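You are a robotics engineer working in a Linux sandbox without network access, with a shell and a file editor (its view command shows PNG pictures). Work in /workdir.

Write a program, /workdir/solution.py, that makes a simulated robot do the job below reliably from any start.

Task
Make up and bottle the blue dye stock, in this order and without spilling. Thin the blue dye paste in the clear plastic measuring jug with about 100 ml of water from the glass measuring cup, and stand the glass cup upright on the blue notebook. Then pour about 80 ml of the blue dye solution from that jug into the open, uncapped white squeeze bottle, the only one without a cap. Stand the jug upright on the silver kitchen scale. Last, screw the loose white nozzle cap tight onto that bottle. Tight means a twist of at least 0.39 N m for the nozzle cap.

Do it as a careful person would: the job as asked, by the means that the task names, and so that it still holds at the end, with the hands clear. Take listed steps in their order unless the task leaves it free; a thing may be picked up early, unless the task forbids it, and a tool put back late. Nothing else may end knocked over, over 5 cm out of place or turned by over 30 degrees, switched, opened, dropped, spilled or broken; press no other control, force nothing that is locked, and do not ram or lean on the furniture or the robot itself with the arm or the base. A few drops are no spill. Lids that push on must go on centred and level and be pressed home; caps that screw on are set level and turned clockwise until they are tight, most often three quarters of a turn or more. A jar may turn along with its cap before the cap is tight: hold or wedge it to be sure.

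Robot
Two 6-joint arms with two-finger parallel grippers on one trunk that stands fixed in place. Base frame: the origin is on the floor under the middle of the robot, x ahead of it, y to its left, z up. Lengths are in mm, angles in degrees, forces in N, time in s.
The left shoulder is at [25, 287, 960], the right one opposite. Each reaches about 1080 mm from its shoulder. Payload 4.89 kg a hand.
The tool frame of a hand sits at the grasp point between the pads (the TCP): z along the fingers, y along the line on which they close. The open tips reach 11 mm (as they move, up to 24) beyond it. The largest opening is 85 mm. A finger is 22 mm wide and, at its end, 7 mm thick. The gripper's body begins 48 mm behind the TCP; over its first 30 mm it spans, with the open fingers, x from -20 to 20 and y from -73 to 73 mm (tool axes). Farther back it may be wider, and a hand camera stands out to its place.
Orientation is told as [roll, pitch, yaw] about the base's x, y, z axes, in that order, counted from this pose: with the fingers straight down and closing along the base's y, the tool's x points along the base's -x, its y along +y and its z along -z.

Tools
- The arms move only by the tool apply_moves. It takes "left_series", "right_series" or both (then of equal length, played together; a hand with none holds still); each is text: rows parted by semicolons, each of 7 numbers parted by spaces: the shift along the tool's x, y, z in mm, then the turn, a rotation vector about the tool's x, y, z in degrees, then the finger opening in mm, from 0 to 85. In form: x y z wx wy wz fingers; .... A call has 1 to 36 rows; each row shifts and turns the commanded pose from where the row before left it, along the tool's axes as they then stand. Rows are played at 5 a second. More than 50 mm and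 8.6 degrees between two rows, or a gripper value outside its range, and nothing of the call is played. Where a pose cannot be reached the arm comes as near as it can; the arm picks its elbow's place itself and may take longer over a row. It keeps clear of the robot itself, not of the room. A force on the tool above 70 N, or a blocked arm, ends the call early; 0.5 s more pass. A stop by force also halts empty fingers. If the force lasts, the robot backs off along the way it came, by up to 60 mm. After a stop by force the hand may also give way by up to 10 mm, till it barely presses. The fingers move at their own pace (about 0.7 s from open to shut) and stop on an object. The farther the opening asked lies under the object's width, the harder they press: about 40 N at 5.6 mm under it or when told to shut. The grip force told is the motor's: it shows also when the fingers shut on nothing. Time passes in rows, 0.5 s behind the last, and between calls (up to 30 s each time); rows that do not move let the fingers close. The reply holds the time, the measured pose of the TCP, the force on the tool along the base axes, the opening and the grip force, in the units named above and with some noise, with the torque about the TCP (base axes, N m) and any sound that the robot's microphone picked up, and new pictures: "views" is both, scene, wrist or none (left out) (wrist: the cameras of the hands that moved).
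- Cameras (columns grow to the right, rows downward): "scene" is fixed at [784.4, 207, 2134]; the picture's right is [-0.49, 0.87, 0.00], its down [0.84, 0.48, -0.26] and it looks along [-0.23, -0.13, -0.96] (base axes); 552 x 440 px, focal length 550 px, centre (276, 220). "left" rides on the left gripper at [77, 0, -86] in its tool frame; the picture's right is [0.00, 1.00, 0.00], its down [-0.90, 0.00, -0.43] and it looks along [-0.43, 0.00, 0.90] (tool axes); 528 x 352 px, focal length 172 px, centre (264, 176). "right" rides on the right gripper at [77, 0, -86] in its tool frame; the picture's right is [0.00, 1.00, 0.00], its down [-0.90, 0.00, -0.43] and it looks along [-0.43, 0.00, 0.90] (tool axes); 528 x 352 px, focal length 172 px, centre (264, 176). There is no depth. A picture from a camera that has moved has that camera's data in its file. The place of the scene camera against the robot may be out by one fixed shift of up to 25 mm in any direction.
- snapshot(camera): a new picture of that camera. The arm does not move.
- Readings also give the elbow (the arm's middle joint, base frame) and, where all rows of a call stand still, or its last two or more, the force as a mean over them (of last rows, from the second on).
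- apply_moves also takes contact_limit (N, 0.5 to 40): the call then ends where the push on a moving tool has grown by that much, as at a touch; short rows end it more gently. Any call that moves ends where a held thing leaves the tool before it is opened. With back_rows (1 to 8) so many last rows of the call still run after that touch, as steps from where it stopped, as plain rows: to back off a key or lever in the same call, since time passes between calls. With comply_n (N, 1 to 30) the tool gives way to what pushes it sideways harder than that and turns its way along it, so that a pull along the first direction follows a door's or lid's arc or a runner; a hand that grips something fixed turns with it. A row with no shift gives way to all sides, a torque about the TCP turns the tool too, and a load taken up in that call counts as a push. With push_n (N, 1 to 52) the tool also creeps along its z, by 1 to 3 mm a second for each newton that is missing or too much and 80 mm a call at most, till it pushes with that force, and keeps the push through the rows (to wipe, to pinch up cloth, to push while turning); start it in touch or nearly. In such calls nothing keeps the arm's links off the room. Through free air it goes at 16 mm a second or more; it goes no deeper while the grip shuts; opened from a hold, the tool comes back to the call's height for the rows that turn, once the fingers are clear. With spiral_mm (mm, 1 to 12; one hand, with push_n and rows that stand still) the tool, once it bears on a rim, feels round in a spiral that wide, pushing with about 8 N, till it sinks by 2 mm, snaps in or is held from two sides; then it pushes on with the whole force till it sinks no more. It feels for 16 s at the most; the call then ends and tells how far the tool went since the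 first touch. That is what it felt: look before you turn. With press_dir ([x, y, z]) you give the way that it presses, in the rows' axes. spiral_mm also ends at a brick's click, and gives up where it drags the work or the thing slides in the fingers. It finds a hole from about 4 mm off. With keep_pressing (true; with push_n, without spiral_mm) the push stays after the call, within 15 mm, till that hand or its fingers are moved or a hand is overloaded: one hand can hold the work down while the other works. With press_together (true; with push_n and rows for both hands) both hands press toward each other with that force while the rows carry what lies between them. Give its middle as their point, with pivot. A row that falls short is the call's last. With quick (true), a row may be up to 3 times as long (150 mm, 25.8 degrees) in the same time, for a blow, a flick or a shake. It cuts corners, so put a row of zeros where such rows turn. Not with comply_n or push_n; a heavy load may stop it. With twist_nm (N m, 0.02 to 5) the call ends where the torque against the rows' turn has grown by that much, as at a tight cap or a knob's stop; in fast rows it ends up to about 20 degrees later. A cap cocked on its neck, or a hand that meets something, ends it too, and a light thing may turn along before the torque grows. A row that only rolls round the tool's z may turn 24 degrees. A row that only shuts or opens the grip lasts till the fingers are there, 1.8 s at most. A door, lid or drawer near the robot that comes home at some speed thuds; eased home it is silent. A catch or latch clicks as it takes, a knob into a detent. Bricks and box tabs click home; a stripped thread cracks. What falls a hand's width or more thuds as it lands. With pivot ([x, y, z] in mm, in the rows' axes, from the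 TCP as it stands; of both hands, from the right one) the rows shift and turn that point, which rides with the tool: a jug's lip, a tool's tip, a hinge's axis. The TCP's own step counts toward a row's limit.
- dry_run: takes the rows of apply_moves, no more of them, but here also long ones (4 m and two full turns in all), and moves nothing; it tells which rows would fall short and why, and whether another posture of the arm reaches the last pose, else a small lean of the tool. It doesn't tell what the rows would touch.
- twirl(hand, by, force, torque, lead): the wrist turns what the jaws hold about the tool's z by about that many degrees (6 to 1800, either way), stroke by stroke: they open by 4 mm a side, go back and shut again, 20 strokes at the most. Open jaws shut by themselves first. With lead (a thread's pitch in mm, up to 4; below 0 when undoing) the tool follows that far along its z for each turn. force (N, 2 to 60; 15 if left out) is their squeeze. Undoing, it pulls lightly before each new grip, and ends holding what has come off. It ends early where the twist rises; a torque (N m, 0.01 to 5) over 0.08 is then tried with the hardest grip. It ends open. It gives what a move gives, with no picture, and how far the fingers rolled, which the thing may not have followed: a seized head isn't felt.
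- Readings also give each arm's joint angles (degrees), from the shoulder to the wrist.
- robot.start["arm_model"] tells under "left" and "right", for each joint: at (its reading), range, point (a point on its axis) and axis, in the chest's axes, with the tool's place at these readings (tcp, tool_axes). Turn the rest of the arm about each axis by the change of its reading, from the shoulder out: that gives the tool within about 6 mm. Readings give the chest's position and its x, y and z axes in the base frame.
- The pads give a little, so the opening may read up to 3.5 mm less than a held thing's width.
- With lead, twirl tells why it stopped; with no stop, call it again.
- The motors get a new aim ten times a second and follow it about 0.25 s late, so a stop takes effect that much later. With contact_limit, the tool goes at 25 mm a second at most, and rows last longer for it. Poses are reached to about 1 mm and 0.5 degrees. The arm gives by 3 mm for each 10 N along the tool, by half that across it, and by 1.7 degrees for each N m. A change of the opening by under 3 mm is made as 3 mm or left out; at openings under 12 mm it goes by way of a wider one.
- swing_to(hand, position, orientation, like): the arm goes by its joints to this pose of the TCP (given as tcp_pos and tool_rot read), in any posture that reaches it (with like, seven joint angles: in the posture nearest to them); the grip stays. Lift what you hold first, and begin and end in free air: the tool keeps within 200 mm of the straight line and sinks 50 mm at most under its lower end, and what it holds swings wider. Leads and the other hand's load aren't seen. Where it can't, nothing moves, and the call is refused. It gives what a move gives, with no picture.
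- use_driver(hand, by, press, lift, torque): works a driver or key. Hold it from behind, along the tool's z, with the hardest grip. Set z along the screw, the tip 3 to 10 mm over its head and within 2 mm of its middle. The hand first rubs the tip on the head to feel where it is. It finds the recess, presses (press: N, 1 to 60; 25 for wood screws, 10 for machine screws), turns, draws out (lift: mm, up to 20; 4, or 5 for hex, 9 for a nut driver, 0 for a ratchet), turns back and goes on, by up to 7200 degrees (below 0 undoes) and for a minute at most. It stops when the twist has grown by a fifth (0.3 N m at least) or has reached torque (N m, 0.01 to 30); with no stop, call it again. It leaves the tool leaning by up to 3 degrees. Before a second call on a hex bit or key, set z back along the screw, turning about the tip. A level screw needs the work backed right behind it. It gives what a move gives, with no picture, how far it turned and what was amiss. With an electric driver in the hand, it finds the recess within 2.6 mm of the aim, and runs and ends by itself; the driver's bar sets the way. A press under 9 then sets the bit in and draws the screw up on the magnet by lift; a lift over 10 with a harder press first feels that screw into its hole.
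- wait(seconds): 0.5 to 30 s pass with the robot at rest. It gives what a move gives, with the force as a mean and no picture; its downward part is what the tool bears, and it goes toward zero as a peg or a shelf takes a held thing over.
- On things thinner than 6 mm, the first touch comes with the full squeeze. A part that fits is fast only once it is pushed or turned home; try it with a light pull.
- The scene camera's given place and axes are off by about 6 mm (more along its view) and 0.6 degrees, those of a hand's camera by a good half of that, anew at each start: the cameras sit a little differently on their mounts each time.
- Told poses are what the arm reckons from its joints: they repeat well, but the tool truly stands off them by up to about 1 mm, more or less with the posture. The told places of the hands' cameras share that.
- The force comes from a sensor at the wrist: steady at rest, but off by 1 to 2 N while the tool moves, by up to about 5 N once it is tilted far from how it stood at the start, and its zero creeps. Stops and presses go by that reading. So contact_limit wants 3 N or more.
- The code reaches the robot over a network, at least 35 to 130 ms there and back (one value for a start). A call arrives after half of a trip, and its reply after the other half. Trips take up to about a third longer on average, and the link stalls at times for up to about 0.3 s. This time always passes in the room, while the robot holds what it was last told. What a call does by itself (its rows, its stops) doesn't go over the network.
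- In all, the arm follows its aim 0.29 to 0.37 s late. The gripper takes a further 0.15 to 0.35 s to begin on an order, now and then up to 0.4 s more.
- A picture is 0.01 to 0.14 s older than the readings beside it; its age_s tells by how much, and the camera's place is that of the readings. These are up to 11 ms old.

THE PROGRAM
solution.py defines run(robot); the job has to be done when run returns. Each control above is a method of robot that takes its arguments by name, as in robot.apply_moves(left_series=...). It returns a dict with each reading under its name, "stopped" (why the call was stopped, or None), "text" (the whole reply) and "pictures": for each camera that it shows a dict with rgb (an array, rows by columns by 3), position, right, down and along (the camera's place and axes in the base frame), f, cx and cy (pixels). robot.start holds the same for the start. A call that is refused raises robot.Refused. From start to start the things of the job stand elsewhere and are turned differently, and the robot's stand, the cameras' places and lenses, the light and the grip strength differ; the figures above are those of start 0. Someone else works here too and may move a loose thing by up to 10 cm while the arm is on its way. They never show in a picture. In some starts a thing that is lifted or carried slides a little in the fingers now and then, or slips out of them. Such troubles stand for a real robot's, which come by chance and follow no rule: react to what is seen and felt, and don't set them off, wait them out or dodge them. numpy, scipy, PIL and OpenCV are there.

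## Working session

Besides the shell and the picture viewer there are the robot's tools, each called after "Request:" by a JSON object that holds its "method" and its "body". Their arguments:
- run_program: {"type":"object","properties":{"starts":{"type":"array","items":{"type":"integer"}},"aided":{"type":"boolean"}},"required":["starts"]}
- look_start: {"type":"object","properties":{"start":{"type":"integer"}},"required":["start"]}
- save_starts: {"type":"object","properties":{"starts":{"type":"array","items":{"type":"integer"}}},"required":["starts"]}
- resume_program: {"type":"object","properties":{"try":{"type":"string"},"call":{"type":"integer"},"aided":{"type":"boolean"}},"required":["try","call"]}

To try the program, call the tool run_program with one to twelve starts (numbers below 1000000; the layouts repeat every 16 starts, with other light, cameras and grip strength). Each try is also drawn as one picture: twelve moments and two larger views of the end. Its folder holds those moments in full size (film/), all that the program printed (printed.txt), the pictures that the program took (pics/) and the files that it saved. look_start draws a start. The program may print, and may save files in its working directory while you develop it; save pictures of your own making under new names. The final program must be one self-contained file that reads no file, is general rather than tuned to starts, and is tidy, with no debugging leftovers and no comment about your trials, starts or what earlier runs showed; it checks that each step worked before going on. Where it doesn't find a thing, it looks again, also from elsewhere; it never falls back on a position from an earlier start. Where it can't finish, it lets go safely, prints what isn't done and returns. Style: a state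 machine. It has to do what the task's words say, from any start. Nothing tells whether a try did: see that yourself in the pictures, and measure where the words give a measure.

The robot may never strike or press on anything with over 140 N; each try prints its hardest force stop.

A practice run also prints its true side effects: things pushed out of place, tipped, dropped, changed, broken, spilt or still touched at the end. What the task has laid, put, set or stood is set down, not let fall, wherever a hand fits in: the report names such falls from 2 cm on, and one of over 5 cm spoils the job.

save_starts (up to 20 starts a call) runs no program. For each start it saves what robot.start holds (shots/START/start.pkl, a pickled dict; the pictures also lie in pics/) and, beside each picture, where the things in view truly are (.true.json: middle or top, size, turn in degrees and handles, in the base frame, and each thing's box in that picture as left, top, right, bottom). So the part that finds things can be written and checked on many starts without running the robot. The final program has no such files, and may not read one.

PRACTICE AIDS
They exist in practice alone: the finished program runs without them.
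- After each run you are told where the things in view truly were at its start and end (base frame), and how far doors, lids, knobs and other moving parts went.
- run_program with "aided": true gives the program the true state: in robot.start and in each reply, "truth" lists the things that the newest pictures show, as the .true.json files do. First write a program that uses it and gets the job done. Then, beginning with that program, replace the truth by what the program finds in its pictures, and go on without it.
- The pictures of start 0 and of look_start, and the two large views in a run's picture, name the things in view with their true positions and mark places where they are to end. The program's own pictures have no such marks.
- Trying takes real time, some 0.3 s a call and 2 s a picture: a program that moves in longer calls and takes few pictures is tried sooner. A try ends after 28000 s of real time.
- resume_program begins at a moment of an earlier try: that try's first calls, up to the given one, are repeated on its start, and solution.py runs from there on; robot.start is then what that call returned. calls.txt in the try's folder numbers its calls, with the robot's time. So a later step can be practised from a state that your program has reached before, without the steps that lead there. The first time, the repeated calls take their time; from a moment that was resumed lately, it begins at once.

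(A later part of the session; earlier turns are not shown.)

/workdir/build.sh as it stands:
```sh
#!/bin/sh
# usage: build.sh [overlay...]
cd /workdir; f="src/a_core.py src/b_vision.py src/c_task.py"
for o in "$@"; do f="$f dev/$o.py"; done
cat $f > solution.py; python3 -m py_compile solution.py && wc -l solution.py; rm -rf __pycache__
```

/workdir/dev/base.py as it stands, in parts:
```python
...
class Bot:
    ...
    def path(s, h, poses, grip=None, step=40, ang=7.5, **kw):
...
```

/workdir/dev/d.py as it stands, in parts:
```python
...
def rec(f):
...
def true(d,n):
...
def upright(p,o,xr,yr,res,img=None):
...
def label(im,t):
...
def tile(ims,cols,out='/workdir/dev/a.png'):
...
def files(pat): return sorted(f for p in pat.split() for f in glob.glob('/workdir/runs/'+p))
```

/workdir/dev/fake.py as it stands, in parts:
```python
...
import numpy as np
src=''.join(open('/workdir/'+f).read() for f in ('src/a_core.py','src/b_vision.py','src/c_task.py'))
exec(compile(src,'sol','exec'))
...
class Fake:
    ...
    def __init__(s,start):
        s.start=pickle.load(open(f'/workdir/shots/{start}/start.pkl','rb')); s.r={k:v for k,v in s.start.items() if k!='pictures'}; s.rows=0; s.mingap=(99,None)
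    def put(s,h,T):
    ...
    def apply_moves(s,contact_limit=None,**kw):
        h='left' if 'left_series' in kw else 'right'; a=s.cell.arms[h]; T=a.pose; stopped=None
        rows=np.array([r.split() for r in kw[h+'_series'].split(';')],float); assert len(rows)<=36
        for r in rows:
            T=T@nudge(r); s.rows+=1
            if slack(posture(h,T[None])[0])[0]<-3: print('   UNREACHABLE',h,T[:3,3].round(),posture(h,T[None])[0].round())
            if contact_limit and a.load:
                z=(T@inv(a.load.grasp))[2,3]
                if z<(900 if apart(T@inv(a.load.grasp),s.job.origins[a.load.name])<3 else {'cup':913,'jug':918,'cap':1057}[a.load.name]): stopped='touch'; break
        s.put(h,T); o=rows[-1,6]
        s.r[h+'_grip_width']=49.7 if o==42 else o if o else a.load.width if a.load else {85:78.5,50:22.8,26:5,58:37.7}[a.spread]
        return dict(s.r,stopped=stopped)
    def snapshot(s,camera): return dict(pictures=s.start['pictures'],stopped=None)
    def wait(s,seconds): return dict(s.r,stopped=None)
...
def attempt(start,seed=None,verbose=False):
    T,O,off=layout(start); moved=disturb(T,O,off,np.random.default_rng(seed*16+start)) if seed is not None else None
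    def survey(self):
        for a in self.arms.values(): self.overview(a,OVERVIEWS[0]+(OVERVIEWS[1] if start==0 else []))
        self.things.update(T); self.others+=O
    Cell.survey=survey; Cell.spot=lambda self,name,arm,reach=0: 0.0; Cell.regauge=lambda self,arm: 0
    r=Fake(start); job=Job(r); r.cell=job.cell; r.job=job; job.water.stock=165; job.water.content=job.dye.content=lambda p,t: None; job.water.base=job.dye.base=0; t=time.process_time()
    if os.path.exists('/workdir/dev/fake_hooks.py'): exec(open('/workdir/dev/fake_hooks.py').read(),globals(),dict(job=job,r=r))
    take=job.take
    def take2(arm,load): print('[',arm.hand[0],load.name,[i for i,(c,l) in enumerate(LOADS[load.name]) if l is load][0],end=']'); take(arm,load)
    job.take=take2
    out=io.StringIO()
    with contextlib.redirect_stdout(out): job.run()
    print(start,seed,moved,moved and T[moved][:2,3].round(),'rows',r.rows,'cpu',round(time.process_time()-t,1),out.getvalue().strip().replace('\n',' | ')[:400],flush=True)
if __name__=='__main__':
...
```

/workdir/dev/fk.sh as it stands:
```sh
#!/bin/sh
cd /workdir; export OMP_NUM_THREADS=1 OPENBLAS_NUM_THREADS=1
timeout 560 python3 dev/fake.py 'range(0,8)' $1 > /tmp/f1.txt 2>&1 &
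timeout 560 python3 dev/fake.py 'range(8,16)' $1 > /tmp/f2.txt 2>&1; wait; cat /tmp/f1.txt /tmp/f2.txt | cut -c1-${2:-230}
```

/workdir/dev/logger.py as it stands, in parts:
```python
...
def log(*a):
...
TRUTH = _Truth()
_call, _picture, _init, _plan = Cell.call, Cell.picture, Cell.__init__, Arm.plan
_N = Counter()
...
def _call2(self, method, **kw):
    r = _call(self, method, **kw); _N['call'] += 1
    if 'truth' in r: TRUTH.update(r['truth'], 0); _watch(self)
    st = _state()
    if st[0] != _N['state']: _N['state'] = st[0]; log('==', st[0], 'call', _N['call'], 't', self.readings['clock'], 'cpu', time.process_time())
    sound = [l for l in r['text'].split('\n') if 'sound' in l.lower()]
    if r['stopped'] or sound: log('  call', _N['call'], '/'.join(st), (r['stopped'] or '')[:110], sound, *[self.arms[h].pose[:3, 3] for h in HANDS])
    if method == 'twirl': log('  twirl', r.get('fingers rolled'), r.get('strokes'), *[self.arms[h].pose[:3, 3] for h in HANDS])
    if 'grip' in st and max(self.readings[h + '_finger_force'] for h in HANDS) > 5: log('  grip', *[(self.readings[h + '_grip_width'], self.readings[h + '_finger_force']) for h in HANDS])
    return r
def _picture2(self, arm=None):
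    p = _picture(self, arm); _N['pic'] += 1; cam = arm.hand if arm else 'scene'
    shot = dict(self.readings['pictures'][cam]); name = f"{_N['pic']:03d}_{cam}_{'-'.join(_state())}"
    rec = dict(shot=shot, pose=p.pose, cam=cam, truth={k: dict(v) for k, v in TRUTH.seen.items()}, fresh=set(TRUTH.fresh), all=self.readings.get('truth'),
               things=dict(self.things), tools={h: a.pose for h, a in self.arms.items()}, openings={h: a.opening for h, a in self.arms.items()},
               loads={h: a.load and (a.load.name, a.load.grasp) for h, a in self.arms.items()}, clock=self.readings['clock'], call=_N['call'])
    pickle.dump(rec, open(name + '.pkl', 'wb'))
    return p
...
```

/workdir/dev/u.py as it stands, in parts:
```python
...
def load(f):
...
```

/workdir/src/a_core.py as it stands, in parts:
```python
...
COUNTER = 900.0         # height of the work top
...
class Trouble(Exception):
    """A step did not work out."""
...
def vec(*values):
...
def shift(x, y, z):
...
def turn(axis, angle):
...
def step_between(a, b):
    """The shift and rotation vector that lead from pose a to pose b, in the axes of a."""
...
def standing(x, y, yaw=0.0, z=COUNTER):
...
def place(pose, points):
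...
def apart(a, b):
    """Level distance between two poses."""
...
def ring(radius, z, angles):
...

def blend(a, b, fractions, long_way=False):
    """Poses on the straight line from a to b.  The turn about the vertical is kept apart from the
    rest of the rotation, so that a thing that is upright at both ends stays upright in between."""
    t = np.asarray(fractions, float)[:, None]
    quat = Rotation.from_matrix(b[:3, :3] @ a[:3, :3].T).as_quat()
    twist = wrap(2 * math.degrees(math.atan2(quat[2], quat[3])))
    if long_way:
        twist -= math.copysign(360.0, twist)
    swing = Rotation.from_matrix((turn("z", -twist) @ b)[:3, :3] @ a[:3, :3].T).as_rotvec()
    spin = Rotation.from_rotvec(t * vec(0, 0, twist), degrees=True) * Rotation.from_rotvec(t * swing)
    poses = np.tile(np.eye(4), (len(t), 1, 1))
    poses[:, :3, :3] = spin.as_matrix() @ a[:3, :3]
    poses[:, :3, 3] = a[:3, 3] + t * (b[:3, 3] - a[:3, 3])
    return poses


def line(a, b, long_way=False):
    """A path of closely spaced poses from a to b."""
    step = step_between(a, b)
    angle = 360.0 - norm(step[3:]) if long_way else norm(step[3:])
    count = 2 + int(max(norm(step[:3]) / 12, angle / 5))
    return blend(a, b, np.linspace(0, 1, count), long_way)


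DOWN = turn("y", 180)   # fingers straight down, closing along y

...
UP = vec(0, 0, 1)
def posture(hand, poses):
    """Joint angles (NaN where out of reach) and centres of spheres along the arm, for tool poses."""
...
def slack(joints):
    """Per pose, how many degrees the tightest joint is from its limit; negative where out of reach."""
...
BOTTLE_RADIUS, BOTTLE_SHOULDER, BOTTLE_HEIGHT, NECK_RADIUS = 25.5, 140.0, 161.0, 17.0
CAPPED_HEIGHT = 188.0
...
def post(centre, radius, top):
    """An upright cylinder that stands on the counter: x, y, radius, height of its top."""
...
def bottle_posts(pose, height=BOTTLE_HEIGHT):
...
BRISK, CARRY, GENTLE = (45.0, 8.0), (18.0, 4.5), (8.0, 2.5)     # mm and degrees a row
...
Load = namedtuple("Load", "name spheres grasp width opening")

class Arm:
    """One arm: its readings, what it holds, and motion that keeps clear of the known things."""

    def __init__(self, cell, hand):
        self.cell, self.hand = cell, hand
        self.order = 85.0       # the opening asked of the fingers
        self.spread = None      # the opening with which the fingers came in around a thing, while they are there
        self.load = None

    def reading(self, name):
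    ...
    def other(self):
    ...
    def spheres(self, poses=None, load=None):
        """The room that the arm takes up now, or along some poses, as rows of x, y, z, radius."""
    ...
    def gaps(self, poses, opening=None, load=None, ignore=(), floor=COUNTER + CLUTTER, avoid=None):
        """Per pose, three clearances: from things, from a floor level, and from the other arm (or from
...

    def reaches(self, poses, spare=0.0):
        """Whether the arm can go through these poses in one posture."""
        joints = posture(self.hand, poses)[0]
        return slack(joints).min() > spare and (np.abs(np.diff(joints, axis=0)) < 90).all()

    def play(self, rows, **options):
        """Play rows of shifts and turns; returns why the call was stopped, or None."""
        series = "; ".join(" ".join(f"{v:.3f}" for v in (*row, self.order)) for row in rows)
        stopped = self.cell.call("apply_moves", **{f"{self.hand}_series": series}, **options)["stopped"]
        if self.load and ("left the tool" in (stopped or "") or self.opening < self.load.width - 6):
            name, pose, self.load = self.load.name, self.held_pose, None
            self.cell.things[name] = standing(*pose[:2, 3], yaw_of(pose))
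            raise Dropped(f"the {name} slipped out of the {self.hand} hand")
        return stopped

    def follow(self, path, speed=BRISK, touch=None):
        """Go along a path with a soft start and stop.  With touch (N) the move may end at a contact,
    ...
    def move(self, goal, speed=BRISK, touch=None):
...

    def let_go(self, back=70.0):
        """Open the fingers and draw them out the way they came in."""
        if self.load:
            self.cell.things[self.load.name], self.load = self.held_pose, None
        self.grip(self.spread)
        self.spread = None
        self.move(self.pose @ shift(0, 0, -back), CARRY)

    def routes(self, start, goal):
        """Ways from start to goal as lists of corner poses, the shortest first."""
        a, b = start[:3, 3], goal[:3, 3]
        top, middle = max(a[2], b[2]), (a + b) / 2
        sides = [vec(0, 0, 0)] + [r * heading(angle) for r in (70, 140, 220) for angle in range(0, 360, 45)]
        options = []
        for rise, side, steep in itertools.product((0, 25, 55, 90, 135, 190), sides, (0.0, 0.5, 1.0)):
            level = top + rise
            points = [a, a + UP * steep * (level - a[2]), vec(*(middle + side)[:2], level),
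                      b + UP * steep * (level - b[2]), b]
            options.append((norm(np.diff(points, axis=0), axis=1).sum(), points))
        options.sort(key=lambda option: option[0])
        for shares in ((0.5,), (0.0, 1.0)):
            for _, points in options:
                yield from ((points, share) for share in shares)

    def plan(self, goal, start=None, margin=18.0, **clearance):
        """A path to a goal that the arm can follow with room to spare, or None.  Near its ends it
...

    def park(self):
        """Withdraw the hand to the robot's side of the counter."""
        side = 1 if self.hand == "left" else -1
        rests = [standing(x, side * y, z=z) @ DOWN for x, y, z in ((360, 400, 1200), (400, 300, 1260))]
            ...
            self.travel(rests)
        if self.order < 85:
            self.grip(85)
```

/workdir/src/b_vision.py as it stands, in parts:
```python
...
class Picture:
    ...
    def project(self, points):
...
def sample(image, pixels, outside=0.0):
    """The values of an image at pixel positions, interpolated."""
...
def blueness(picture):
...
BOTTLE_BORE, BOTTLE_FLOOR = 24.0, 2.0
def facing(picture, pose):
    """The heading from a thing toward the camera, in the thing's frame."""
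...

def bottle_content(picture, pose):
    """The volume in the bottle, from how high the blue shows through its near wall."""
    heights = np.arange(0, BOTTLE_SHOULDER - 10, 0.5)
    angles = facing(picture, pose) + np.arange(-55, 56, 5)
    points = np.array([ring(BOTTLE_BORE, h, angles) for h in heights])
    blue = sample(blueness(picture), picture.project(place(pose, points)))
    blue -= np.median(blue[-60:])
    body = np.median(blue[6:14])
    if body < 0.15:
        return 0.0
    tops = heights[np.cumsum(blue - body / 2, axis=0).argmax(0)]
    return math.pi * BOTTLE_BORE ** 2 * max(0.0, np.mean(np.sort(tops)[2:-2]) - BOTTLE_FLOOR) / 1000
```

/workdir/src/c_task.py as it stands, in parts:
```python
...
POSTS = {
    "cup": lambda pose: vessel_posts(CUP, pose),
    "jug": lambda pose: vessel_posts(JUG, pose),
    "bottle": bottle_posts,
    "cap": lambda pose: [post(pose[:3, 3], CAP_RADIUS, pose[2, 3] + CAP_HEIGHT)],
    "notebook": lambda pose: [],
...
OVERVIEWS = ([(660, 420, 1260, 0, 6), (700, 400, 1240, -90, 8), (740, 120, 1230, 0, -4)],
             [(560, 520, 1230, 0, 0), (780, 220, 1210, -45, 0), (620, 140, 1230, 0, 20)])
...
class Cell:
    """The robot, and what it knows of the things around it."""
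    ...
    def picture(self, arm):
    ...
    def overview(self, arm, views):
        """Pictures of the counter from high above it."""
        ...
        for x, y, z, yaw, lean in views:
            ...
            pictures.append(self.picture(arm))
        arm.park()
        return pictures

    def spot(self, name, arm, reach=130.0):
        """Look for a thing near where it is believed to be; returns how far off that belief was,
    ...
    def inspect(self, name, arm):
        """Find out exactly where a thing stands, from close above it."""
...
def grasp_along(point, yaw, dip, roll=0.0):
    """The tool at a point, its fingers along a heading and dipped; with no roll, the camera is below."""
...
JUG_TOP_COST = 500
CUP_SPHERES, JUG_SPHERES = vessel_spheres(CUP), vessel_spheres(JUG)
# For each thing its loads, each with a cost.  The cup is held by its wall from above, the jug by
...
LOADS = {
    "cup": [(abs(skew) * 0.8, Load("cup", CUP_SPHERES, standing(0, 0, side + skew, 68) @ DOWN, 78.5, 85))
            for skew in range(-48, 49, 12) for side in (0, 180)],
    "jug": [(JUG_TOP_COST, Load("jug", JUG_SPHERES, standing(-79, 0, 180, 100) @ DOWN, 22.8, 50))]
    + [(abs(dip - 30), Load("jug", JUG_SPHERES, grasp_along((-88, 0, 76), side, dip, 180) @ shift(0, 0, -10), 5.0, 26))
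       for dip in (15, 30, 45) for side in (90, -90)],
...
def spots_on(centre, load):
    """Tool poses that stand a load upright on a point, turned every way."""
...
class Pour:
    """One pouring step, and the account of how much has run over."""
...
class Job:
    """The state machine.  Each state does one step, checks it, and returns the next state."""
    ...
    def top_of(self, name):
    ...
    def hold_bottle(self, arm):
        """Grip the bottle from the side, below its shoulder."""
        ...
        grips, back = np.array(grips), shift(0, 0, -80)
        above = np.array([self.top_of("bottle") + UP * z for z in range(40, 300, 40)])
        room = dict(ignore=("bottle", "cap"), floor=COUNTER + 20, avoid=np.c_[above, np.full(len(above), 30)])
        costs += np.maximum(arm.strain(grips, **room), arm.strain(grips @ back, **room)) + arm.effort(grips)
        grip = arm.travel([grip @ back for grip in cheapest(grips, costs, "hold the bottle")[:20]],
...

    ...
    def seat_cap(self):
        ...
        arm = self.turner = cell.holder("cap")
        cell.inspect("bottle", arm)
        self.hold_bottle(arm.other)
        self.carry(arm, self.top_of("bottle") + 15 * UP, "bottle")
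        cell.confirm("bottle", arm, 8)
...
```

```bash
cd /workdir && python3 - <<'E'
p='src/a_core.py'; s=open(p).read()
s=s.replace('''    def let_go(self, back=70.0):
        """Open the fingers and draw them out the way they came in."""''','''    def let_go(self):
        """Open the fingers and draw them out the way they came in, as far as the arm's reach allows."""''')
s=s.replace('''        self.move(self.pose @ shift(0, 0, -back), CARRY)
''','''        way = line(self.pose, self.pose @ shift(0, 0, -70))
        self.follow(way[np.cumprod(slack(posture(self.hand, way)[0]) > 1) > 0], CARRY)
''')
open(p,'w').write(s)
p='dev/logger.py'; s=open(p).read()
s=s.replace("def _picture2(self, arm=None):\n    p = _picture(self, arm); _N['pic'] += 1; cam = arm.hand if arm else 'scene'","def _picture2(self, arm):\n    p = _picture(self, arm); _N['pic'] += 1; cam = arm.hand")
s=s.replace("if st[0] != _N['state']:","st = st or ['?']\n    if st[0] != _N['state']:")
s+='''
_account, _take, _print, _stand = Pour.account, Job.take, print, Job.set_down
def _account2(self, seen, before, tilt):
    _account(self, seen, before, tilt); log('  pour', self.target, 'tilt', float(tilt), 'seen', seen and seen - self.base, 'poured', float(self.poured), 'stock', self.stock)
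def _take2(self, arm, load):
    log('  take', arm.hand, load.name, [i for i, (c, l) in enumerate(LOADS[load.name]) if l is load]); _take(self, arm, load)
def _stand2(self, arm, centre):
    _stand(self, arm, centre)
    if 'jug' in self.things and apart(self.things['jug'], self.things['scale']) < 60:
        self.cell.robot.wait(seconds=1); r = self.cell.robot.snapshot(camera='scene'); pickle.dump(dict(shot=r['pictures']['scene'], scale=self.things['scale']), open('scale.pkl', 'wb'))
def print(*a, **k):
    _print(*a, **k)
    if 'file' not in k: log('PRINT', *a)
Pour.account, Job.take, Job.set_down = _account2, _take2, _stand2
'''
open(p,'w').write(s)
E
cat > dev/aided.py <<'E'


# ---- dev overlay: truth in place of vision
def _spot(self, name, arm, reach=0):
    self.picture(arm)
    pose = TRUTH.pose(name)
    if name in ('bottle', 'cap'): pose = standing(*pose[:2, 3], z=pose[2, 3])
    if name == 'notebook': pose[2, 3] = COUNTER
    moved, self.things[name] = apart(pose, self.things[name]), pose
    if moved > 2: log('  spot', name, moved)
    return moved
def _survey(self):
    for arm in self.arms.values(): self.overview(arm, OVERVIEWS[0])
    jug = np.array(TRUTH.seen['jug']['centre'][:2]) - (565, -61)
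    TRUTH.seen.setdefault('cap', dict(centre=[790 + jug[0], 130 + jug[1], 917], yaw=0, tilt=0, foot_top_z=[900, 934]))
    for name in POSTS:
        self.things[name] = TRUTH.pose(name)
    for p in ((902, -31), (917, 86), (907, 269), (964, 171), (978, 62)):
        self.others += bottle_posts(standing(*(jug + p)), CAPPED_HEIGHT)
    for p in ((802, 300), (826, 377), (851, 479), (829, 525)):
        self.others.append(post(jug + p, 21, COUNTER + 58))
Cell.spot, Cell.survey = _spot, _survey
E
./build.sh logger aided
```

```text
1210 solution.py
```

Request:
{"method": "run_program", "body": {"starts": [2,12], "aided": true}}

```text
start 2: the program ran to its end; ended at 492 s after 242 calls; force stops 0; side effects: none; picture: runs/009_start2/film.png
truly, at the start (base frame, mm): glass measuring cup middle [661.0, 261.0, 943.0], turned 89.0 degrees; plastic measuring jug middle [565.0, -111.0, 956.0], turned -149.0 degrees; notebook middle [630.0, 430.0, 906.0], turned -90.0 degrees; squeeze bottle middle [740.0, 165.0, 981.0], turned -88.0 degrees; kitchen scale pan top [648.0, -410.0, 918.0], turned -90.0 degrees; ringed tablespoon measure middle [598.0, -56.0, 905.0], turned 166.0 degrees
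truly, at the end (base frame, mm): glass measuring cup middle [627.0, 417.0, 956.0], turned 75.0 degrees; plastic measuring jug middle [659.0, -419.0, 974.0], turned 120.0 degrees; notebook middle [630.0, 430.0, 906.0], turned -90.0 degrees; squeeze bottle middle [739.0, 165.0, 981.0], turned -88.0 degrees; kitchen scale tare button middle [544.0, -465.0, 919.0], slid to -0.0 (shut 0.0, open 2.0); kitchen scale middle [630.0, -410.0, 909.0], turned -90.0 degrees
truly, parts that move: upper box flap turns from -30 (shut) to 168 (open) degrees: 0 at the start, 0 to 0 on the way, 0 at the end; near side box flap turns from -178 (shut) to 20 (open) degrees: 0 at the start, 0 to 0 on the way, 0 at the end; kitchen scale tare button slides from 0 (shut) to 2 (open) mm: -0 at the start, -0 to -0 on the way, -0 at the end; spoon ring turns from -40 (shut) to 40 (open) degrees: -0 at the start, -0.1 to -0 on the way, -0.1 at the end; eighth-teaspoon measure turns from -70 (shut) to 70 (open) degrees: -0 at the start, -0 to -0 on the way, -0 at the end; propping box flap turns from -200 (shut) to 0 (open) degrees: 0 at the start, 0 to 0 on the way, 0 at the end; far side box flap turns from -20 (shut) to 185 (open) degrees: -0 at the start, -0 to -0 on the way, -0 at the end; dial turns from 0 (shut) to 355 (open) degrees: 0 at the start, 0 to 0 on the way, 0 at the end
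done

start 12: the program ran to its end; ended at 468 s after 239 calls; force stops 0; side effects: none; picture: runs/009_start12/film.png
truly, at the start (base frame, mm): glass measuring cup middle [680.0, 304.0, 943.0], turned 172.0 degrees; plastic measuring jug middle [565.0, -61.0, 956.0], turned -149.0 degrees; notebook middle [630.0, 480.0, 906.0], turned -90.0 degrees; squeeze bottle middle [799.0, 54.0, 981.0], turned 24.0 degrees; kitchen scale pan top [648.0, -360.0, 918.0], turned -90.0 degrees; blue-handled spoon middle [562.0, 155.0, 906.0], turned 73.0 degrees; ringed tablespoon measure middle [598.0, -6.0, 905.0], turned 166.0 degrees
truly, at the end (base frame, mm): glass measuring cup middle [632.0, 473.0, 956.0], turned 92.0 degrees; plastic measuring jug middle [660.0, -353.0, 974.0], turned -137.0 degrees; notebook middle [630.0, 480.0, 906.0], turned -90.0 degrees; squeeze bottle middle [799.0, 54.0, 981.0], turned 24.0 degrees; kitchen scale pan top [648.0, -360.0, 918.0], turned -90.0 degrees; kitchen scale tare button middle [544.0, -415.0, 919.0], slid to -0.0 (shut 0.0, open 2.0); kitchen scale middle [630.0, -360.0, 909.0], turned -90.0 degrees; blue-handled spoon middle [562.0, 155.0, 906.0], turned 73.0 degrees
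truly, parts that move: upper box flap turns from -30 (shut) to 168 (open) degrees: 0 at the start, 0 to 0 on the way, 0 at the end; near side box flap turns from -178 (shut) to 20 (open) degrees: 0 at the start, 0 to 0 on the way, 0 at the end; kitchen scale tare button slides from 0 (shut) to 2 (open) mm: -0 at the start, -0 to -0 on the way, -0 at the end; dial turns from 0 (shut) to 355 (open) degrees: 0 at the start, 0 to 0 on the way, 0 at the end; spoon ring turns from -40 (shut) to 40 (open) degrees: -0 at the start, -0.1 to -0 on the way, -0.1 at the end; eighth-teaspoon measure turns from -70 (shut) to 70 (open) degrees: -0 at the start, -0 to -0 on the way, -0 at the end
seat_cap: the fingers met something on the way to the bottle
seat_cap: the fingers met something on the way to the bottle
seat_cap: the fingers met something on the way to the bottle
seat_cap: the fingers met something on the way to the bottle
seat_cap: the fingers met something on the way to the bottle
seat_cap: the fingers met something on the way to the bottle
not done: set the cap on the bottle; screw the cap tight
```

```bash
cd /workdir && cut -c1-230 runs/009_start2/log.txt; echo; cut -c1-250 runs/009_start12/log.txt | grep -v pour | sed -n 1,50p
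```

```text
== survey call 1 t 3.4 cpu 0.7
== fetch call 15 t 33.9 cpu 1.3
  take left cup [8]
  grip (78.5, 42.4) (85.3, 0.2)
== pour call 24 t 53.9 cpu 2.6
  pour jug tilt 29.5 seen 0.0 poured 0.0 stock None
  pour jug tilt 36.4 seen 0.0 poured 0.0 stock None
  pour jug tilt 42.5 seen 4.8 poured 4.8 stock None
  pour jug tilt 47.9 seen 29.3 poured 29.3 stock 162.3
  pour jug tilt 52.6 seen 241.6 poured 52.2 stock 162.3
  pour jug tilt 56.9 seen 70.2 poured 70.2 stock 158.6
  pour jug tilt 61.3 seen 91.4 poured 91.4 stock 159.4
  pour jug tilt 62.7 seen 96.7 poured 96.7 stock 158.6
  pour jug tilt 63.4 seen 102.1 poured 102.1 stock 161.0
  plan left [ 630.  430. 1048.] 59 cpu 2.9
== stand call 72 t 140.7 cpu 15.3
  call 80 stand/set_down/move/follow/play stopped in row 8 (left hand): the force on the tool changed by as much as was asked; the commanded pose now li [] [630.  429.  981.8] [ 359.2 -400.2 1198.5]
== fetch call 85 t 164.4 cpu 15.6
  take right jug [4]
  MOVED call 91 fetch/take/move/follow/play jug [ 565. -111.  956.    0.] -> [ 560. -109.  956.    0.] -148.0
  MOVED call 92 fetch/take/grip/play jug [ 560. -109.  956.    0.] -> [ 561. -106.  959.    3.] -149.0
  grip (85.3, 0.2) (6.0, 42.1)
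  HELD call 93 jug err [ 0.3 -5.5  3.4  2.7] tilt 0.3 z 967.6 w 6.0 F [ 0.1  1.5 -3.1] [np.float64(0.09), np.float64(-0.1), np.float64(0.06)]
== pour call 95 t 187.2 cpu 16.4
  HELD call 99 jug err [-0.9 -5.1  4.6 -3. ] tilt 42.0 z 1059.7 w 6.0 F [ 1.3  1.6 -2.9] [np.float64(0.0), np.float64(-0.13), np.float64(-0.03)]
  pour bottle tilt 54.0 seen 0.0 poured 0.0 stock 129.1
  pour bottle tilt 58.5 seen 0.0 poured 0.0 stock 129.1
  pour bottle tilt 60.6 seen 0.0 poured 0.0 stock 129.1
  pour bottle tilt 62.9 seen 0.0 poured 43.9 stock 129.1
  pour bottle tilt 65.4 seen 59.0 poured 59.0 stock 122.5
  pour bottle tilt 67.3 seen 70.9 poured 70.9 stock 119.7
  pour bottle tilt 68.3 seen 75.2 poured 75.2 stock 117.4
  pour bottle tilt 68.8 seen 71.5 poured 75.2 stock 113.8
  pour bottle tilt 69.3 seen 73.6 poured 75.2 stock 110.3
  pour bottle tilt 69.9 seen 69.5 poured 75.2 stock 106.7
  pour bottle tilt 70.5 seen 71.7 poured 75.2 stock 103.1
  pour bottle tilt 71.1 seen 71.9 poured 75.2 stock 99.5
  pour bottle tilt 71.8 seen 70.7 poured 75.2 stock 95.9
  pour bottle tilt 72.5 seen 69.7 poured 75.2 stock 92.3
  pour bottle tilt 73.3 seen 76.3 poured 76.3 stock 89.7
  pour bottle tilt 74.1 seen 74.2 poured 76.3 stock 86.4
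  pour bottle tilt 75.1 seen 86.2 poured 86.2 stock 92.9
== stand call 176 t 315.8 cpu 29.3
  HELD call 177 jug err [ 0.5 -5.4  3.2  2.9] tilt 0.1 z 984.8 w 6.0 F [ 1.2  1.3 -1.4] [np.float64(-0.12), np.float64(0.01), np.float64(-0.06)]
  call 184 stand/set_down/move/follow/play stopped in row 11 (right hand): the force on the tool changed by as much as was asked; the commanded pose now  [] [ 360.1  399.5 1199.6] [ 684.3 -490.7  996.6]
  spot jug 6.8
== fetch call 189 t 344.3 cpu 29.5
  take left cap [6]
  grip (37.2, 42.7) (85.3, 0.1)
== seat_cap call 200 t 375.1 cpu 31.5
  grip (37.2, 42.7) (50.7, 42.5)
  call 214 seat_cap/move/follow/play stopped in row 18 (left hand): the force on the tool changed by as much as was asked; the commanded pose now l [] [ 739.3  165.1 1079.9] [740.2 164.7 970. ]
  grip (58.5, 0.0) (50.7, 41.5)
== tighten_cap call 216 t 404.8 cpu 31.9
  twirl 140.0 2 [ 739.8  165.3 1073.4] [740.1 164.8 970. ]
  grip (58.5, 0.0) (50.7, 42.1)
  MOVED call 223 tighten_cap cap [ 739.  165. 1073.    0.] -> [ 739.  165. 1070.    0.] -10.0
  twirl 140.0 2 [ 739.   166.  1074.5] [740.2 164.8 970. ]
  grip (56.7, 0.1) (50.7, 41.4)
  twirl 140.0 2 [ 739.5  165.4 1074. ] [740.2 164.7 970. ]
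  grip (56.7, 0.2) (50.7, 42.2)
  call 232 tighten_cap the twist at the wrist rose to the torque asked for [] [ 738.5  165.1 1075.6] [740.2 164.7 970. ]
  twirl 18.0 2 [ 738.5  165.1 1075.6] [740.2 164.7 970. ]
  grip (58.8, 0.0) (50.7, 41.7)
== finish call 234 t 475.2 cpu 32.0
  grip (58.8, 0.1) (50.7, 41.6)
PRINT done
end cpu 32.1 calls 240 pics 89

== survey call 1 t 3.2 cpu 0.9
== fetch call 15 t 33.1 cpu 1.3
  take left cup [4]
  grip (78.9, 30.0) (85.3, 0.0)
  HELD call 29 cup err [ 2.8 -0.8 -1.2 -3. ] tilt 18.0 z 1051.9 w 78.3 F [-0.1  1.6 -3.7] [np.float64(-0.15), np.float64(-0.06), np.float64(0.04)]
  plan left [ 630.  480. 1048.] 60 cpu 2.9
== stand call 73 t 145.8 cpu 20.7
  HELD call 74 cup err [ 3.1 -0.5 -1.5  3.8] tilt 0.2 z 978.5 w 78.3 F [ 0.3  0.4 -2.8] [np.float64(-0.04), np.float64(0.03), np.float64(0.0)]
  call 81 stand/set_down/move/follow/play stopped in row 8 (left hand): the force on the tool changed by as much as was asked; the commanded pose now li [] [630.2 479.5 983.1] [ 360.7 -400.2 1199.5]
  spot cup 7.3
== fetch call 86 t 169.4 cpu 20.9
  take right jug [3]
  MOVED call 94 fetch/take/move/follow/play jug [565. -61. 956.   0.] -> [566. -65. 956.   0.] -151.0
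  MOVED call 95 fetch/take/grip/play jug [566. -65. 956.   0.] -> [570. -65. 959.   3.] -148.0
  grip (85.3, 0.0) (6.1, 30.4)
  HELD call 96 jug err [-0.1  5.9  3.8  2.6] tilt 0.4 z 967.3 w 6.1 F [-1.5  0.1 -1.3] [np.float64(0.15), np.float64(-0.22), np.float64(0.1)]
  HELD call 102 jug err [-1.2  5.2  0.4 -3.3] tilt 42.3 z 1059.7 w 6.1 F [-2.  -0.9  1. ] [np.float64(-0.07), np.float64(0.2), np.float64(0.0)]
== stand call 139 t 279.8 cpu 37.3
  HELD call 140 jug err [ 0.2  6.1 -1.5  3.8] tilt 0.2 z 986.5 w 6.1 F [-2.4  0.8  0.1] [np.float64(0.16), np.float64(-0.11), np.float64(0.07)]
  call 147 stand/set_down/move/follow/play stopped in row 7 (right hand): the force on the tool changed by as much as was asked; the commanded pose now l [] [ 359.4  400.  1198.5] [ 704.  -291.5 1001.4]
  spot jug 4.4
== fetch call 152 t 305.8 cpu 37.5
  take left cap [67]
  grip (38.0, 30.5) (85.3, 0.1)
== seat_cap call 165 t 335.1 cpu 38.5
  plan right [ 742.2   21.2 1015.9] none cpu 0.0
  plan right [ 737.4   31.6 1015.9] none cpu 0.0
  call 171 seat_cap/hold_bottle/move/follow/play stopped in row 5 (right hand): the force on the tool changed by as much as was asked (hand on the other arm);  [] [ 733.    16.4 1105.3] [ 748.2   45.3 1005.3]
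PRINT seat_cap: the fingers met something on the way to the bottle
== recover call 172 t 345.4 cpu 38.7
  grip (38.0, 30.9) (85.3, 0.0)
== seat_cap call 175 t 353.1 cpu 38.8
  plan right [ 742.2   21.2 1015.9] none cpu 0.0
  plan right [ 737.4   31.6 1015.9] none cpu 0.0
  plan right [ 734.5   42.6 1015.9] none cpu 0.0
  call 181 seat_cap/hold_bottle/move/follow/play stopped in row 6 (right hand): the force on the tool changed by as much as was asked (hand on the other arm);  [] [ 733.6   16.  1104.6] [ 750.2   54.9 1004. ]
PRINT seat_cap: the fingers met something on the way to the bottle
== recover call 182 t 363.6 cpu 39.0
  grip (38.0, 30.9) (85.3, 0.1)
== seat_cap call 185 t 371.2 cpu 39.1
  plan right [ 742.2   21.2 1015.9] none cpu 0.0
  plan right [ 737.4   31.6 1015.9] none cpu 0.0
  plan right [ 734.5   42.6 1015.9] none cpu 0.0
  call 191 seat_cap/hold_bottle/move/follow/play stopped in row 6 (right hand): the force on the tool changed by as much as was asked (hand on the other arm);  [] [ 733.2   15.3 1105.2] [ 750.1   53.9 1004.6]
PRINT seat_cap: the fingers met something on the way to the bottle
== recover call 192 t 381.6 cpu 39.3
  grip (38.0, 31.0) (85.3, 0.2)
== seat_cap call 195 t 389.2 cpu 39.4
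  plan right [ 742.2   21.2 1015.9] none cpu 0.0
  plan right [ 737.4   31.6 1015.9] none cpu 0.0
```

View /workdir/runs/009_start2/film.png

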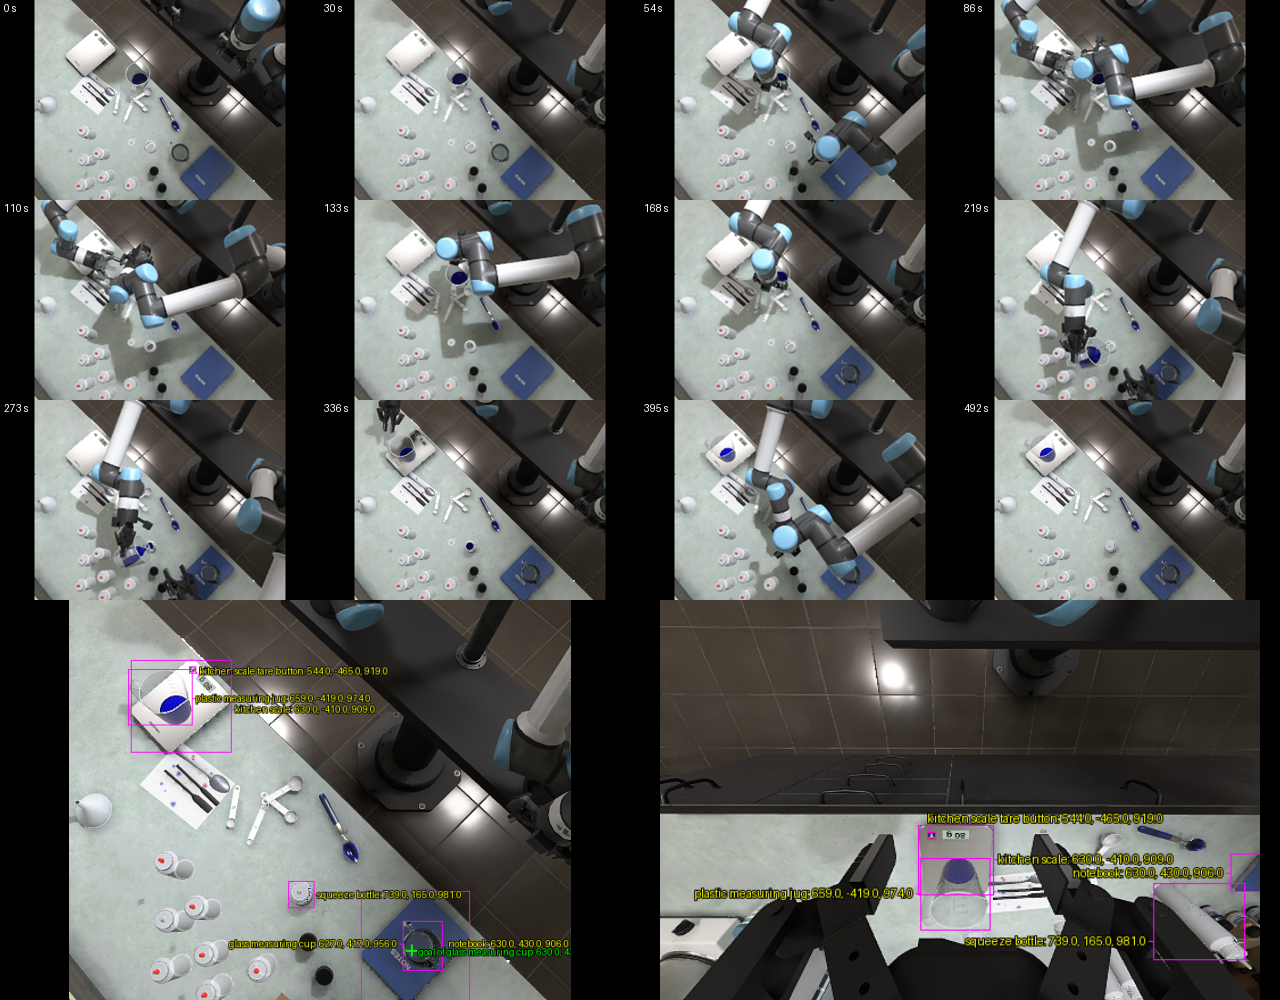

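```bash
cd /workdir && cat > /tmp/bv.py <<'E'
import sys; sys.path.insert(0,'/workdir/dev')
from d import *
ims=[]
for r in sys.argv[1:]:
    F=[f for f in files(r+'/*left_pour.pkl') if rec(f)['loads']['right']]
    print(len(F))
    idx=np.unique(np.linspace(0,len(F)-1,12).round().astype(int))
    for k in idx:
        d=rec(F[k]); ims.append(label(upright(d['pic'],true(d,'bottle')[:3,3],(-35,35),(-25,200),0.7),d['tag'][3:]))
    while len(ims)%12: ims.append(ims[0]*0)
tile(ims,12)
E
python3 /tmp/bv.py 009_start2 009_start12
```

```text
18
8
```

View /workdir/dev/a.png

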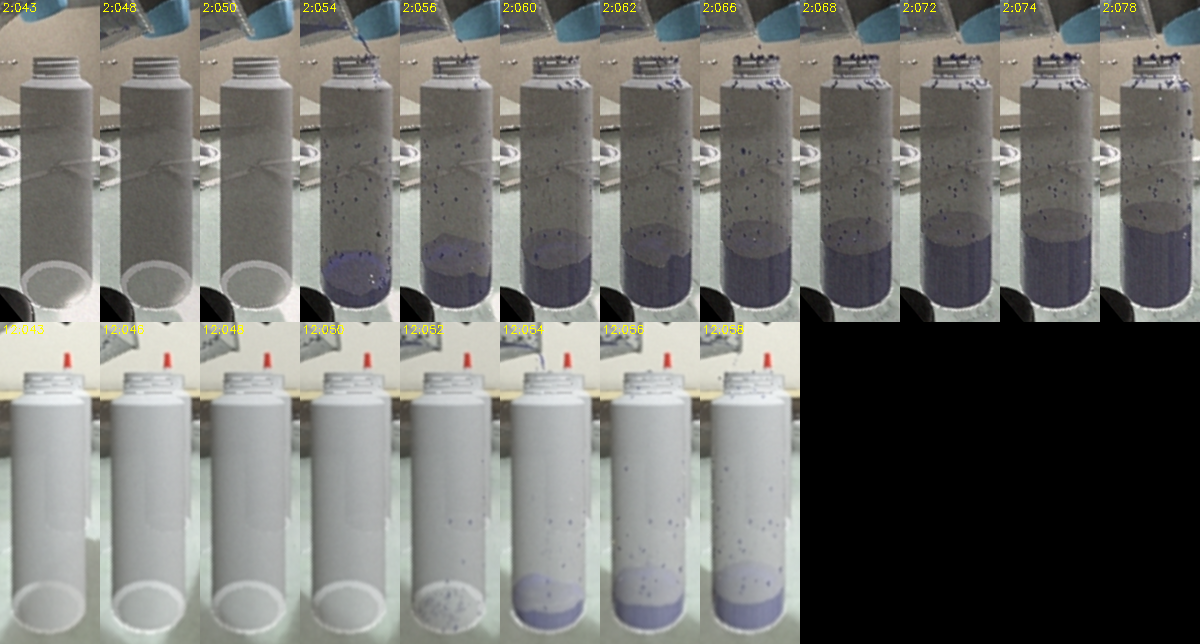

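```bash
cd /workdir && python3 - <<'E'
p='src/b_vision.py'; s=open(p).read()
a=s.index('def bottle_content')
s=s[:a]+'''def bottle_content(picture, pose):
    """The volume in the bottle.  Through its near wall show three zones: the side of the liquid,
    its paler top, and the empty part; the level is the one that tells them apart best."""
    heights, angles = np.arange(0, BOTTLE_SHOULDER - 10, 0.5), facing(picture, pose) + np.arange(-50, 51, 4)
    points = np.array([ring(BOTTLE_BORE, h, angles) for h in heights])
    blue = sample(blueness(picture), picture.project(place(pose, points)))
    blue -= np.median(blue[-80:], axis=0)
    sight = points - place(inv(pose), picture.eye)
    chord = -2 * (sight[..., :2] * points[..., :2]).sum(2) / (sight[..., :2] ** 2).sum(2)
    leaves = points[..., 2] + chord * sight[..., 2]     # the height at which each sight line meets the far wall
    best = (0.0, 0.0, 0.0)
    for level in heights[12:160]:
        side, wall = (points[..., 2] < level) & (points[..., 2] > 3), leaves > level
        zones = [blue[side], blue[(points[..., 2] >= level) & ~wall], blue[wall]]
        explained = sum(zone.sum() ** 2 / max(len(zone), 1) for zone in zones)
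        best = max(best, (explained, level, zones[0].mean()))
    return math.pi * BOTTLE_BORE ** 2 * (best[1] - BOTTLE_FLOOR) / 1000 if best[2] > 0.08 else 0.0
'''
open(p,'w').write(s)
p='src/a_core.py'; s=open(p).read()
s=s.replace("        if self.order < 85:\n","        if self.order < 85 and not self.load:\n")
open(p,'w').write(s)
p='src/c_task.py'; s=open(p).read()
s=s.replace('''Load("jug", JUG_SPHERES, grasp_along((-88, 0, 76), side, dip, 180) @ shift(0, 0, -10), 5.0, 26))''',
 '''Load("jug", JUG_SPHERES, STRAP @ grasp_along((0, 0, 0), side, dip, 180) @ shift(0, 0, -14), 6.0, 22))''')
s=s.replace("CUP_SPHERES, JUG_SPHERES =","STRAP = shift(-88.5, 0, 62) @ turn(\"y\", 2.8)      # the middle of the upright part of the jug's handle\nCUP_SPHERES, JUG_SPHERES =")
s=s.replace('''        above = np.array([self.top_of("bottle") + UP * z for z in range(40, 300, 40)])
        room = dict(ignore=("bottle", "cap"), floor=COUNTER + 20, avoid=np.c_[above, np.full(len(above), 30)])
''','''        turning = arm.other.spheres(spots_on(self.top_of("bottle"), LOADS["cap"][0][1])[::2])
        room = dict(ignore=("bottle", "cap"), floor=COUNTER + 20, avoid=turning)
''')
s=s.replace('''        cell.inspect("bottle", arm)
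        self.hold_bottle(arm.other)
''','''        arm.park()
        cell.inspect("bottle", arm.other)
        self.hold_bottle(arm.other)
''')
open(p,'w').write(s)
p='dev/fake.py'; s=open(p).read()
s=s.replace("26:5,","22:6,")
open(p,'w').write(s)
E
cat > /tmp/lv.py <<'E'
import sys; sys.path.insert(0,'/workdir/dev')
from d import *
for r in files('007_start* 008_start* 009*'):
    G=sorted(glob.glob(r+'/*left_pour_dye.pkl'))[6:] or [f for f in sorted(glob.glob(r+'/*left_pour.pkl')) if rec(f)['loads']['right']]
    if len(G)<5: continue
    print(r[-9:],np.array([bottle_content(d['pic'],true(d,'bottle')) for d in map(rec,G)]).round())
E
python3 /tmp/lv.py; dev/fk.sh
```

```text
07_start0 [ 0.  0.  0. 38. 12. 24. 42. 56. 66.  0.]
7_start10 [ 0.  0.  0.  0. 16. 33. 45. 58. 64.  0.]
7_start15 [ 0.  0.  0. 43.  7. 23. 37. 52. 56.  0.]
7_start16 [ 0.  0.  0.  0.  0.  0.  7. 15. 23.  0.]
07_start7 [ 0.  0.  0.  8. 19. 38. 57. 67. 77.  0.]
8_start17 [ 0.  0.  0.  0. 12. 32. 46. 24. 68.  0.]
8_start26 [ 0.  0.  0.  0. 12. 24. 40. 56. 63.  0.]
8_start31 [ 0.  0.  0. 15. 25. 53. 64. 75. 81.  0.]
8_start32 [ 0.  0.  0.  8. 20. 34. 53. 66. 74.  0.]
8_start33 [ 0.  0.  0.  0. 14. 30. 48. 60. 70.  0.]
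8_start39 [ 0.  0.  0.  0. 13. 27. 41. 54. 64.  0.]
8_start42 [ 0.  0.  0.  0.  0. 35.  0. 77. 35.  0.]
8_start47 [  0.   7.  26.  40.  54.  73.  81.  94. 100.   0.]
9_start12 [ 0.  0.  0.  0.  0. 21. 28. 31.]
09_start2 [ 0.  0.  0.  0.  7. 17. 35. 42. 46. 52. 52. 58. 62. 64. 72. 77. 79. 87.]
0 None None None rows 1187 cpu 36.8 [ l cup 12][ r jug 4][ l cap 15]done
1 None None None rows 1114 cpu 46.3 [ l cup 8][ r jug 4][ l cap 14]done
2 None None None rows 1173 cpu 31.6 [ l cup 8][ r jug 4][ l cap 6]done
3 None None None rows 1173 cpu 45.9 [ l cup 12][ r jug 4][ l cap 85]done
4 None None None rows 1122 cpu 29.3 [ l cup 8][ r jug 4][ l cap 8]done
5 None None None rows 1123 cpu 40.0 [ l cup 8][ r jug 4][ l cap 8]done
6 None None None rows 1119 cpu 55.5 [ l cup 2][ r jug 4][ l cap 33]done
7 None None None rows 1137 cpu 34.0 [ l cup 8][ r jug 4][ l cap 4]done
8 None None None rows 1171 cpu 36.9 [ l cup 6][ r jug 4][ l cap 65]done
9 None None None rows 1135 cpu 46.9 [ l cup 8][ r jug 4][ l cap 14]done
10 None None None rows 1109 cpu 29.7 [ l cup 8][ r jug 4][ l cap 16]done
11 None None None rows 1167 cpu 38.8 [ l cup 8][ r jug 4][ l cap 14]done
12 None None None rows 1168 cpu 35.8 [ l cup 4][ r jug 3][ l cap 67]done
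13 None None None rows 923 cpu 103.6 [ l cup 8][ r jug 4][ l cap 9]seat_cap: no clear way for the left arm | seat_cap: no clear way for the left arm | seat_cap: no clear way for the left arm | seat_cap: no clear way for the left a
14 None None None rows 1119 cpu 26.5 [ l cup 8][ r jug 4][ l cap 62]done
15 None None None rows 1160 cpu 23.6 [ l cup 8][ r jug 4][ l cap 65]done
```

```bash
cd /workdir && cat > /tmp/dbg.py <<'E'
import sys,traceback
sys.argv=['x','[]']; __name__='m'
exec(open('/workdir/dev/fake.py').read())
np.set_printoptions(precision=1,suppress=True,linewidth=190)
tr=Arm.travel
def travel(self,goals,**kw):
    goals=list(goals)
    try: return tr(self,goals,**kw)
    except Trouble:
        f=sys._getframe(1); print(f.f_code.co_name,f.f_back.f_code.co_name,self.pose[:3,3],self.joints,self.other.pose[:3,3],self.other.pose[:3,2],file=sys.stderr)
        G=np.array(goals); print(G[:,:3,3],self.gaps(G,**kw),posture(self.hand,G)[0],self.gaps(self.pose[None],**kw),file=sys.stderr,sep='\n'); raise SystemExit
Arm.travel=travel
attempt(int(os.environ['S']),int(os.environ['SEED']) if 'SEED' in os.environ else None)
E
S=13 python3 /tmp/dbg.py
```

```text
park seat_cap [840.   80.  990.6] [ 14.5  55.3  30.2  85.5  90.  149.5] [ 360. -400. 1200.] [-0. -0. -1.]
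[[ 360.  400. 1200.]
 [ 400.  300. 1260.]]
[[341.1 233.4 265.9]
 [371.5 293.4 330.8]]
[[-22.7 -29.1 102.7  73.6  90.  -22.7]
 [ -2.4 -18.1  87.5  69.4  90.   -2.4]]
[[ 12.5  24.  390.1]]
```

```bash
cd /workdir && cp src/a_core.py dev/a_core_v1.txt && python3 - <<'E'
p='src/a_core.py'; s=open(p).read()
s=s.replace("def blend(a, b, fractions, long_way=False):","def blend(a, b, fractions):")
s=s.replace('''    if long_way:
        twist -= math.copysign(360.0, twist)
''','')
a=s.index("def line(a, b"); b=s.index("DOWN = turn")
s=s[:a]+'''def line(a, b):
    """A path of closely spaced poses from a to b."""
    step = step_between(a, b)
    return blend(a, b, np.linspace(0, 1, 2 + int(max(norm(step[:3]) / 12, norm(step[3:]) / 5))))


'''+s[b:]
a=s.index("    def routes("); b=s.index("    def park(")
s=s[:a]+'''    def plan(self, goal, **clearance):
        """The straight legs of a way to a goal with room to spare, or None.  Near its ends the way
        may be as close to things as the ends themselves are.  It is sought among points of five
        numbers: the position, an extra turn about the vertical, and the share of the turn to the goal."""
        ends = np.array([self.pose, goal])
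        room, end_gaps = slack(posture(self.hand, ends)[0]), self.gaps(ends, **clearance)
        if room[1] <= 0 or end_gaps[1].min() < 0:
            return None
        scale = vec(1, 1, 1, 2.4, 2.4 * norm(step_between(*ends)[3:]) + 1)

        def poses_at(points):
            points = points / scale
            poses = blend(*ends, points[:, 4].clip(0, 1))
            poses[:, :3, :3] = Rotation.from_rotvec(points[:, 3:4] * UP, degrees=True).as_matrix() @ poses[:, :3, :3]
            poses[:, :3, 3] = points[:, :3]
            return poses

        def free(points):
            poses = poses_at(points)
            joints = posture(self.hand, poses)[0]
            distance = norm(poses[:, None, :3, 3] - ends[:, :3, 3], axis=2)
            smooth = np.abs(np.diff(joints, axis=0, prepend=joints[:1])).max(1) < 30
            count = np.cumprod(smooth & (slack(joints) > np.minimum(4, (room - 1.5 + 0.03 * distance).min(1)))).sum()
            wanted = np.minimum(margin, (end_gaps - 1.5 + margin / 150 * distance[:count, :, None]).min(1))
            return count and np.cumprod((self.gaps(poses[:count], **clearance) >= wanted).all(1)).sum()

        goals = [vec(*goal[:3, 3], extra, 1) * scale for extra in (0, 360, -360)]
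        for margin in (22.0, 9.0):
            corners = find_way(vec(*ends[0, :3, 3], 0, 0), goals, free)
            if corners:
                return [poses_at(segment(a, b)) for a, b in zip(corners, corners[1:])]
        return None

    def travel(self, goals, **clearance):
        """Go to the first of some goals to which a clear way is found, and return it."""
        for goal in goals:
            legs = self.plan(goal, **clearance)
            if legs:
                for leg in legs:
                    self.follow(leg[1:], CARRY if self.load else BRISK)
                return goal
        raise Trouble(f"no clear way for the {self.hand} arm")

'''+s[b:]
a=s.index("    def reaches("); b=s.index("    def play(")
s=s[:a]+s[b:]
s=s.replace('''class Arm:
    """One arm''','''def segment(a, b):
    return np.linspace(a, b, 2 + int(norm(b - a) / 12))


def find_way(start, goals, free, tries=300):
    """The corners of a way from start to one of the goals, or None.  Two trees grow toward each other
    from the ends; free tells how many points at the beginning of a segment can be passed."""
    def passable(a, b):
        return free(segment(a, b)) == len(segment(a, b))

    def straightened(corners):
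        points = np.vstack([segment(a, b)[:-1:2] for a, b in zip(corners, corners[1:])] + [corners[-1]])
        kept = [0]
        while kept[-1] < len(points) - 1:
            later = range(len(points) - 1, kept[-1] + 1, -1)
            kept.append(next((i for i in later if passable(points[kept[-1]], points[i])), kept[-1] + 1))
        return list(points[kept])

    for goal in goals:
        if passable(start, goal):
            return [start, goal]
    random, trees = np.random.default_rng(0), ([[start]], [[goal] for goal in goals])
    for attempt in range(tries):
        goal = goals[attempt // 6 % len(goals) if attempt % 6 > 3 else 0]
        aim = start + random.choice([0, 0.25, 0.5, 0.75, 1]) * (goal - start)
        aim, branches = aim + random.normal(0, random.choice([40, 90, 160]), len(aim)), [None, None]
        for side in (attempt % 2, 1 - attempt % 2):
            branch = min(trees[side], key=lambda branch: norm(branch[-1] - aim))
            points = segment(branch[-1], aim)
            count = free(points)
            if count == len(points) or count > 2:
                branch = branch + [points[-1 if count == len(points) else count - 2]]
                trees[side].append(branch)
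            branches[side], aim = branch, branch[-1]
        if count == len(points):
            return straightened(straightened(branches[0] + branches[1][-2::-1])[::-1])[::-1]
    return None


class Arm:
    """One arm''')
open(p,'w').write(s)
p='dev/fake.py'; s=open(p).read()
s=s.replace("s.put(h,T); o=","s.calls+=1; s.put(h,T); o=").replace("s.rows=0;","s.rows=0; s.calls=0;").replace("'rows',r.rows,","'rows',r.rows,'calls',r.calls,")
open(p,'w').write(s)
E
dev/fk.sh
```

```text
0 None None None rows 1195 calls 109 cpu 38.1 [ l cup 12][ r jug 4][ l cap 15]done
1 None None None rows 1137 calls 107 cpu 36.3 [ l cup 8][ r jug 4][ l cap 14]done
2 None None None rows 1193 calls 109 cpu 34.1 [ l cup 8][ r jug 4][ l cap 6]done
8 None None None rows 1186 calls 103 cpu 37.6 [ l cup 6][ r jug 4][ l cap 65]done
9 None None None rows 1147 calls 107 cpu 37.9 [ l cup 8][ r jug 4][ l cap 14]done
10 None None None rows 1109 calls 104 cpu 29.2 [ l cup 8][ r jug 4][ l cap 16]done
11 None None None rows 1180 calls 106 cpu 34.4 [ l cup 8][ r jug 4][ l cap 14]done
12 None None None rows 1204 calls 111 cpu 38.5 [ l cup 4][ r jug 3][ l cap 67]done
13 None None None rows 1152 calls 113 cpu 34.7 [ l cup 8][ r jug 4][ l cap 9]done
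14 None None None rows 1133 calls 105 cpu 36.3 [ l cup 8][ r jug 4][ l cap 62]done
15 None None None rows 1163 calls 102 cpu 34.7 [ l cup 8][ r jug 4][ l cap 65]done
```

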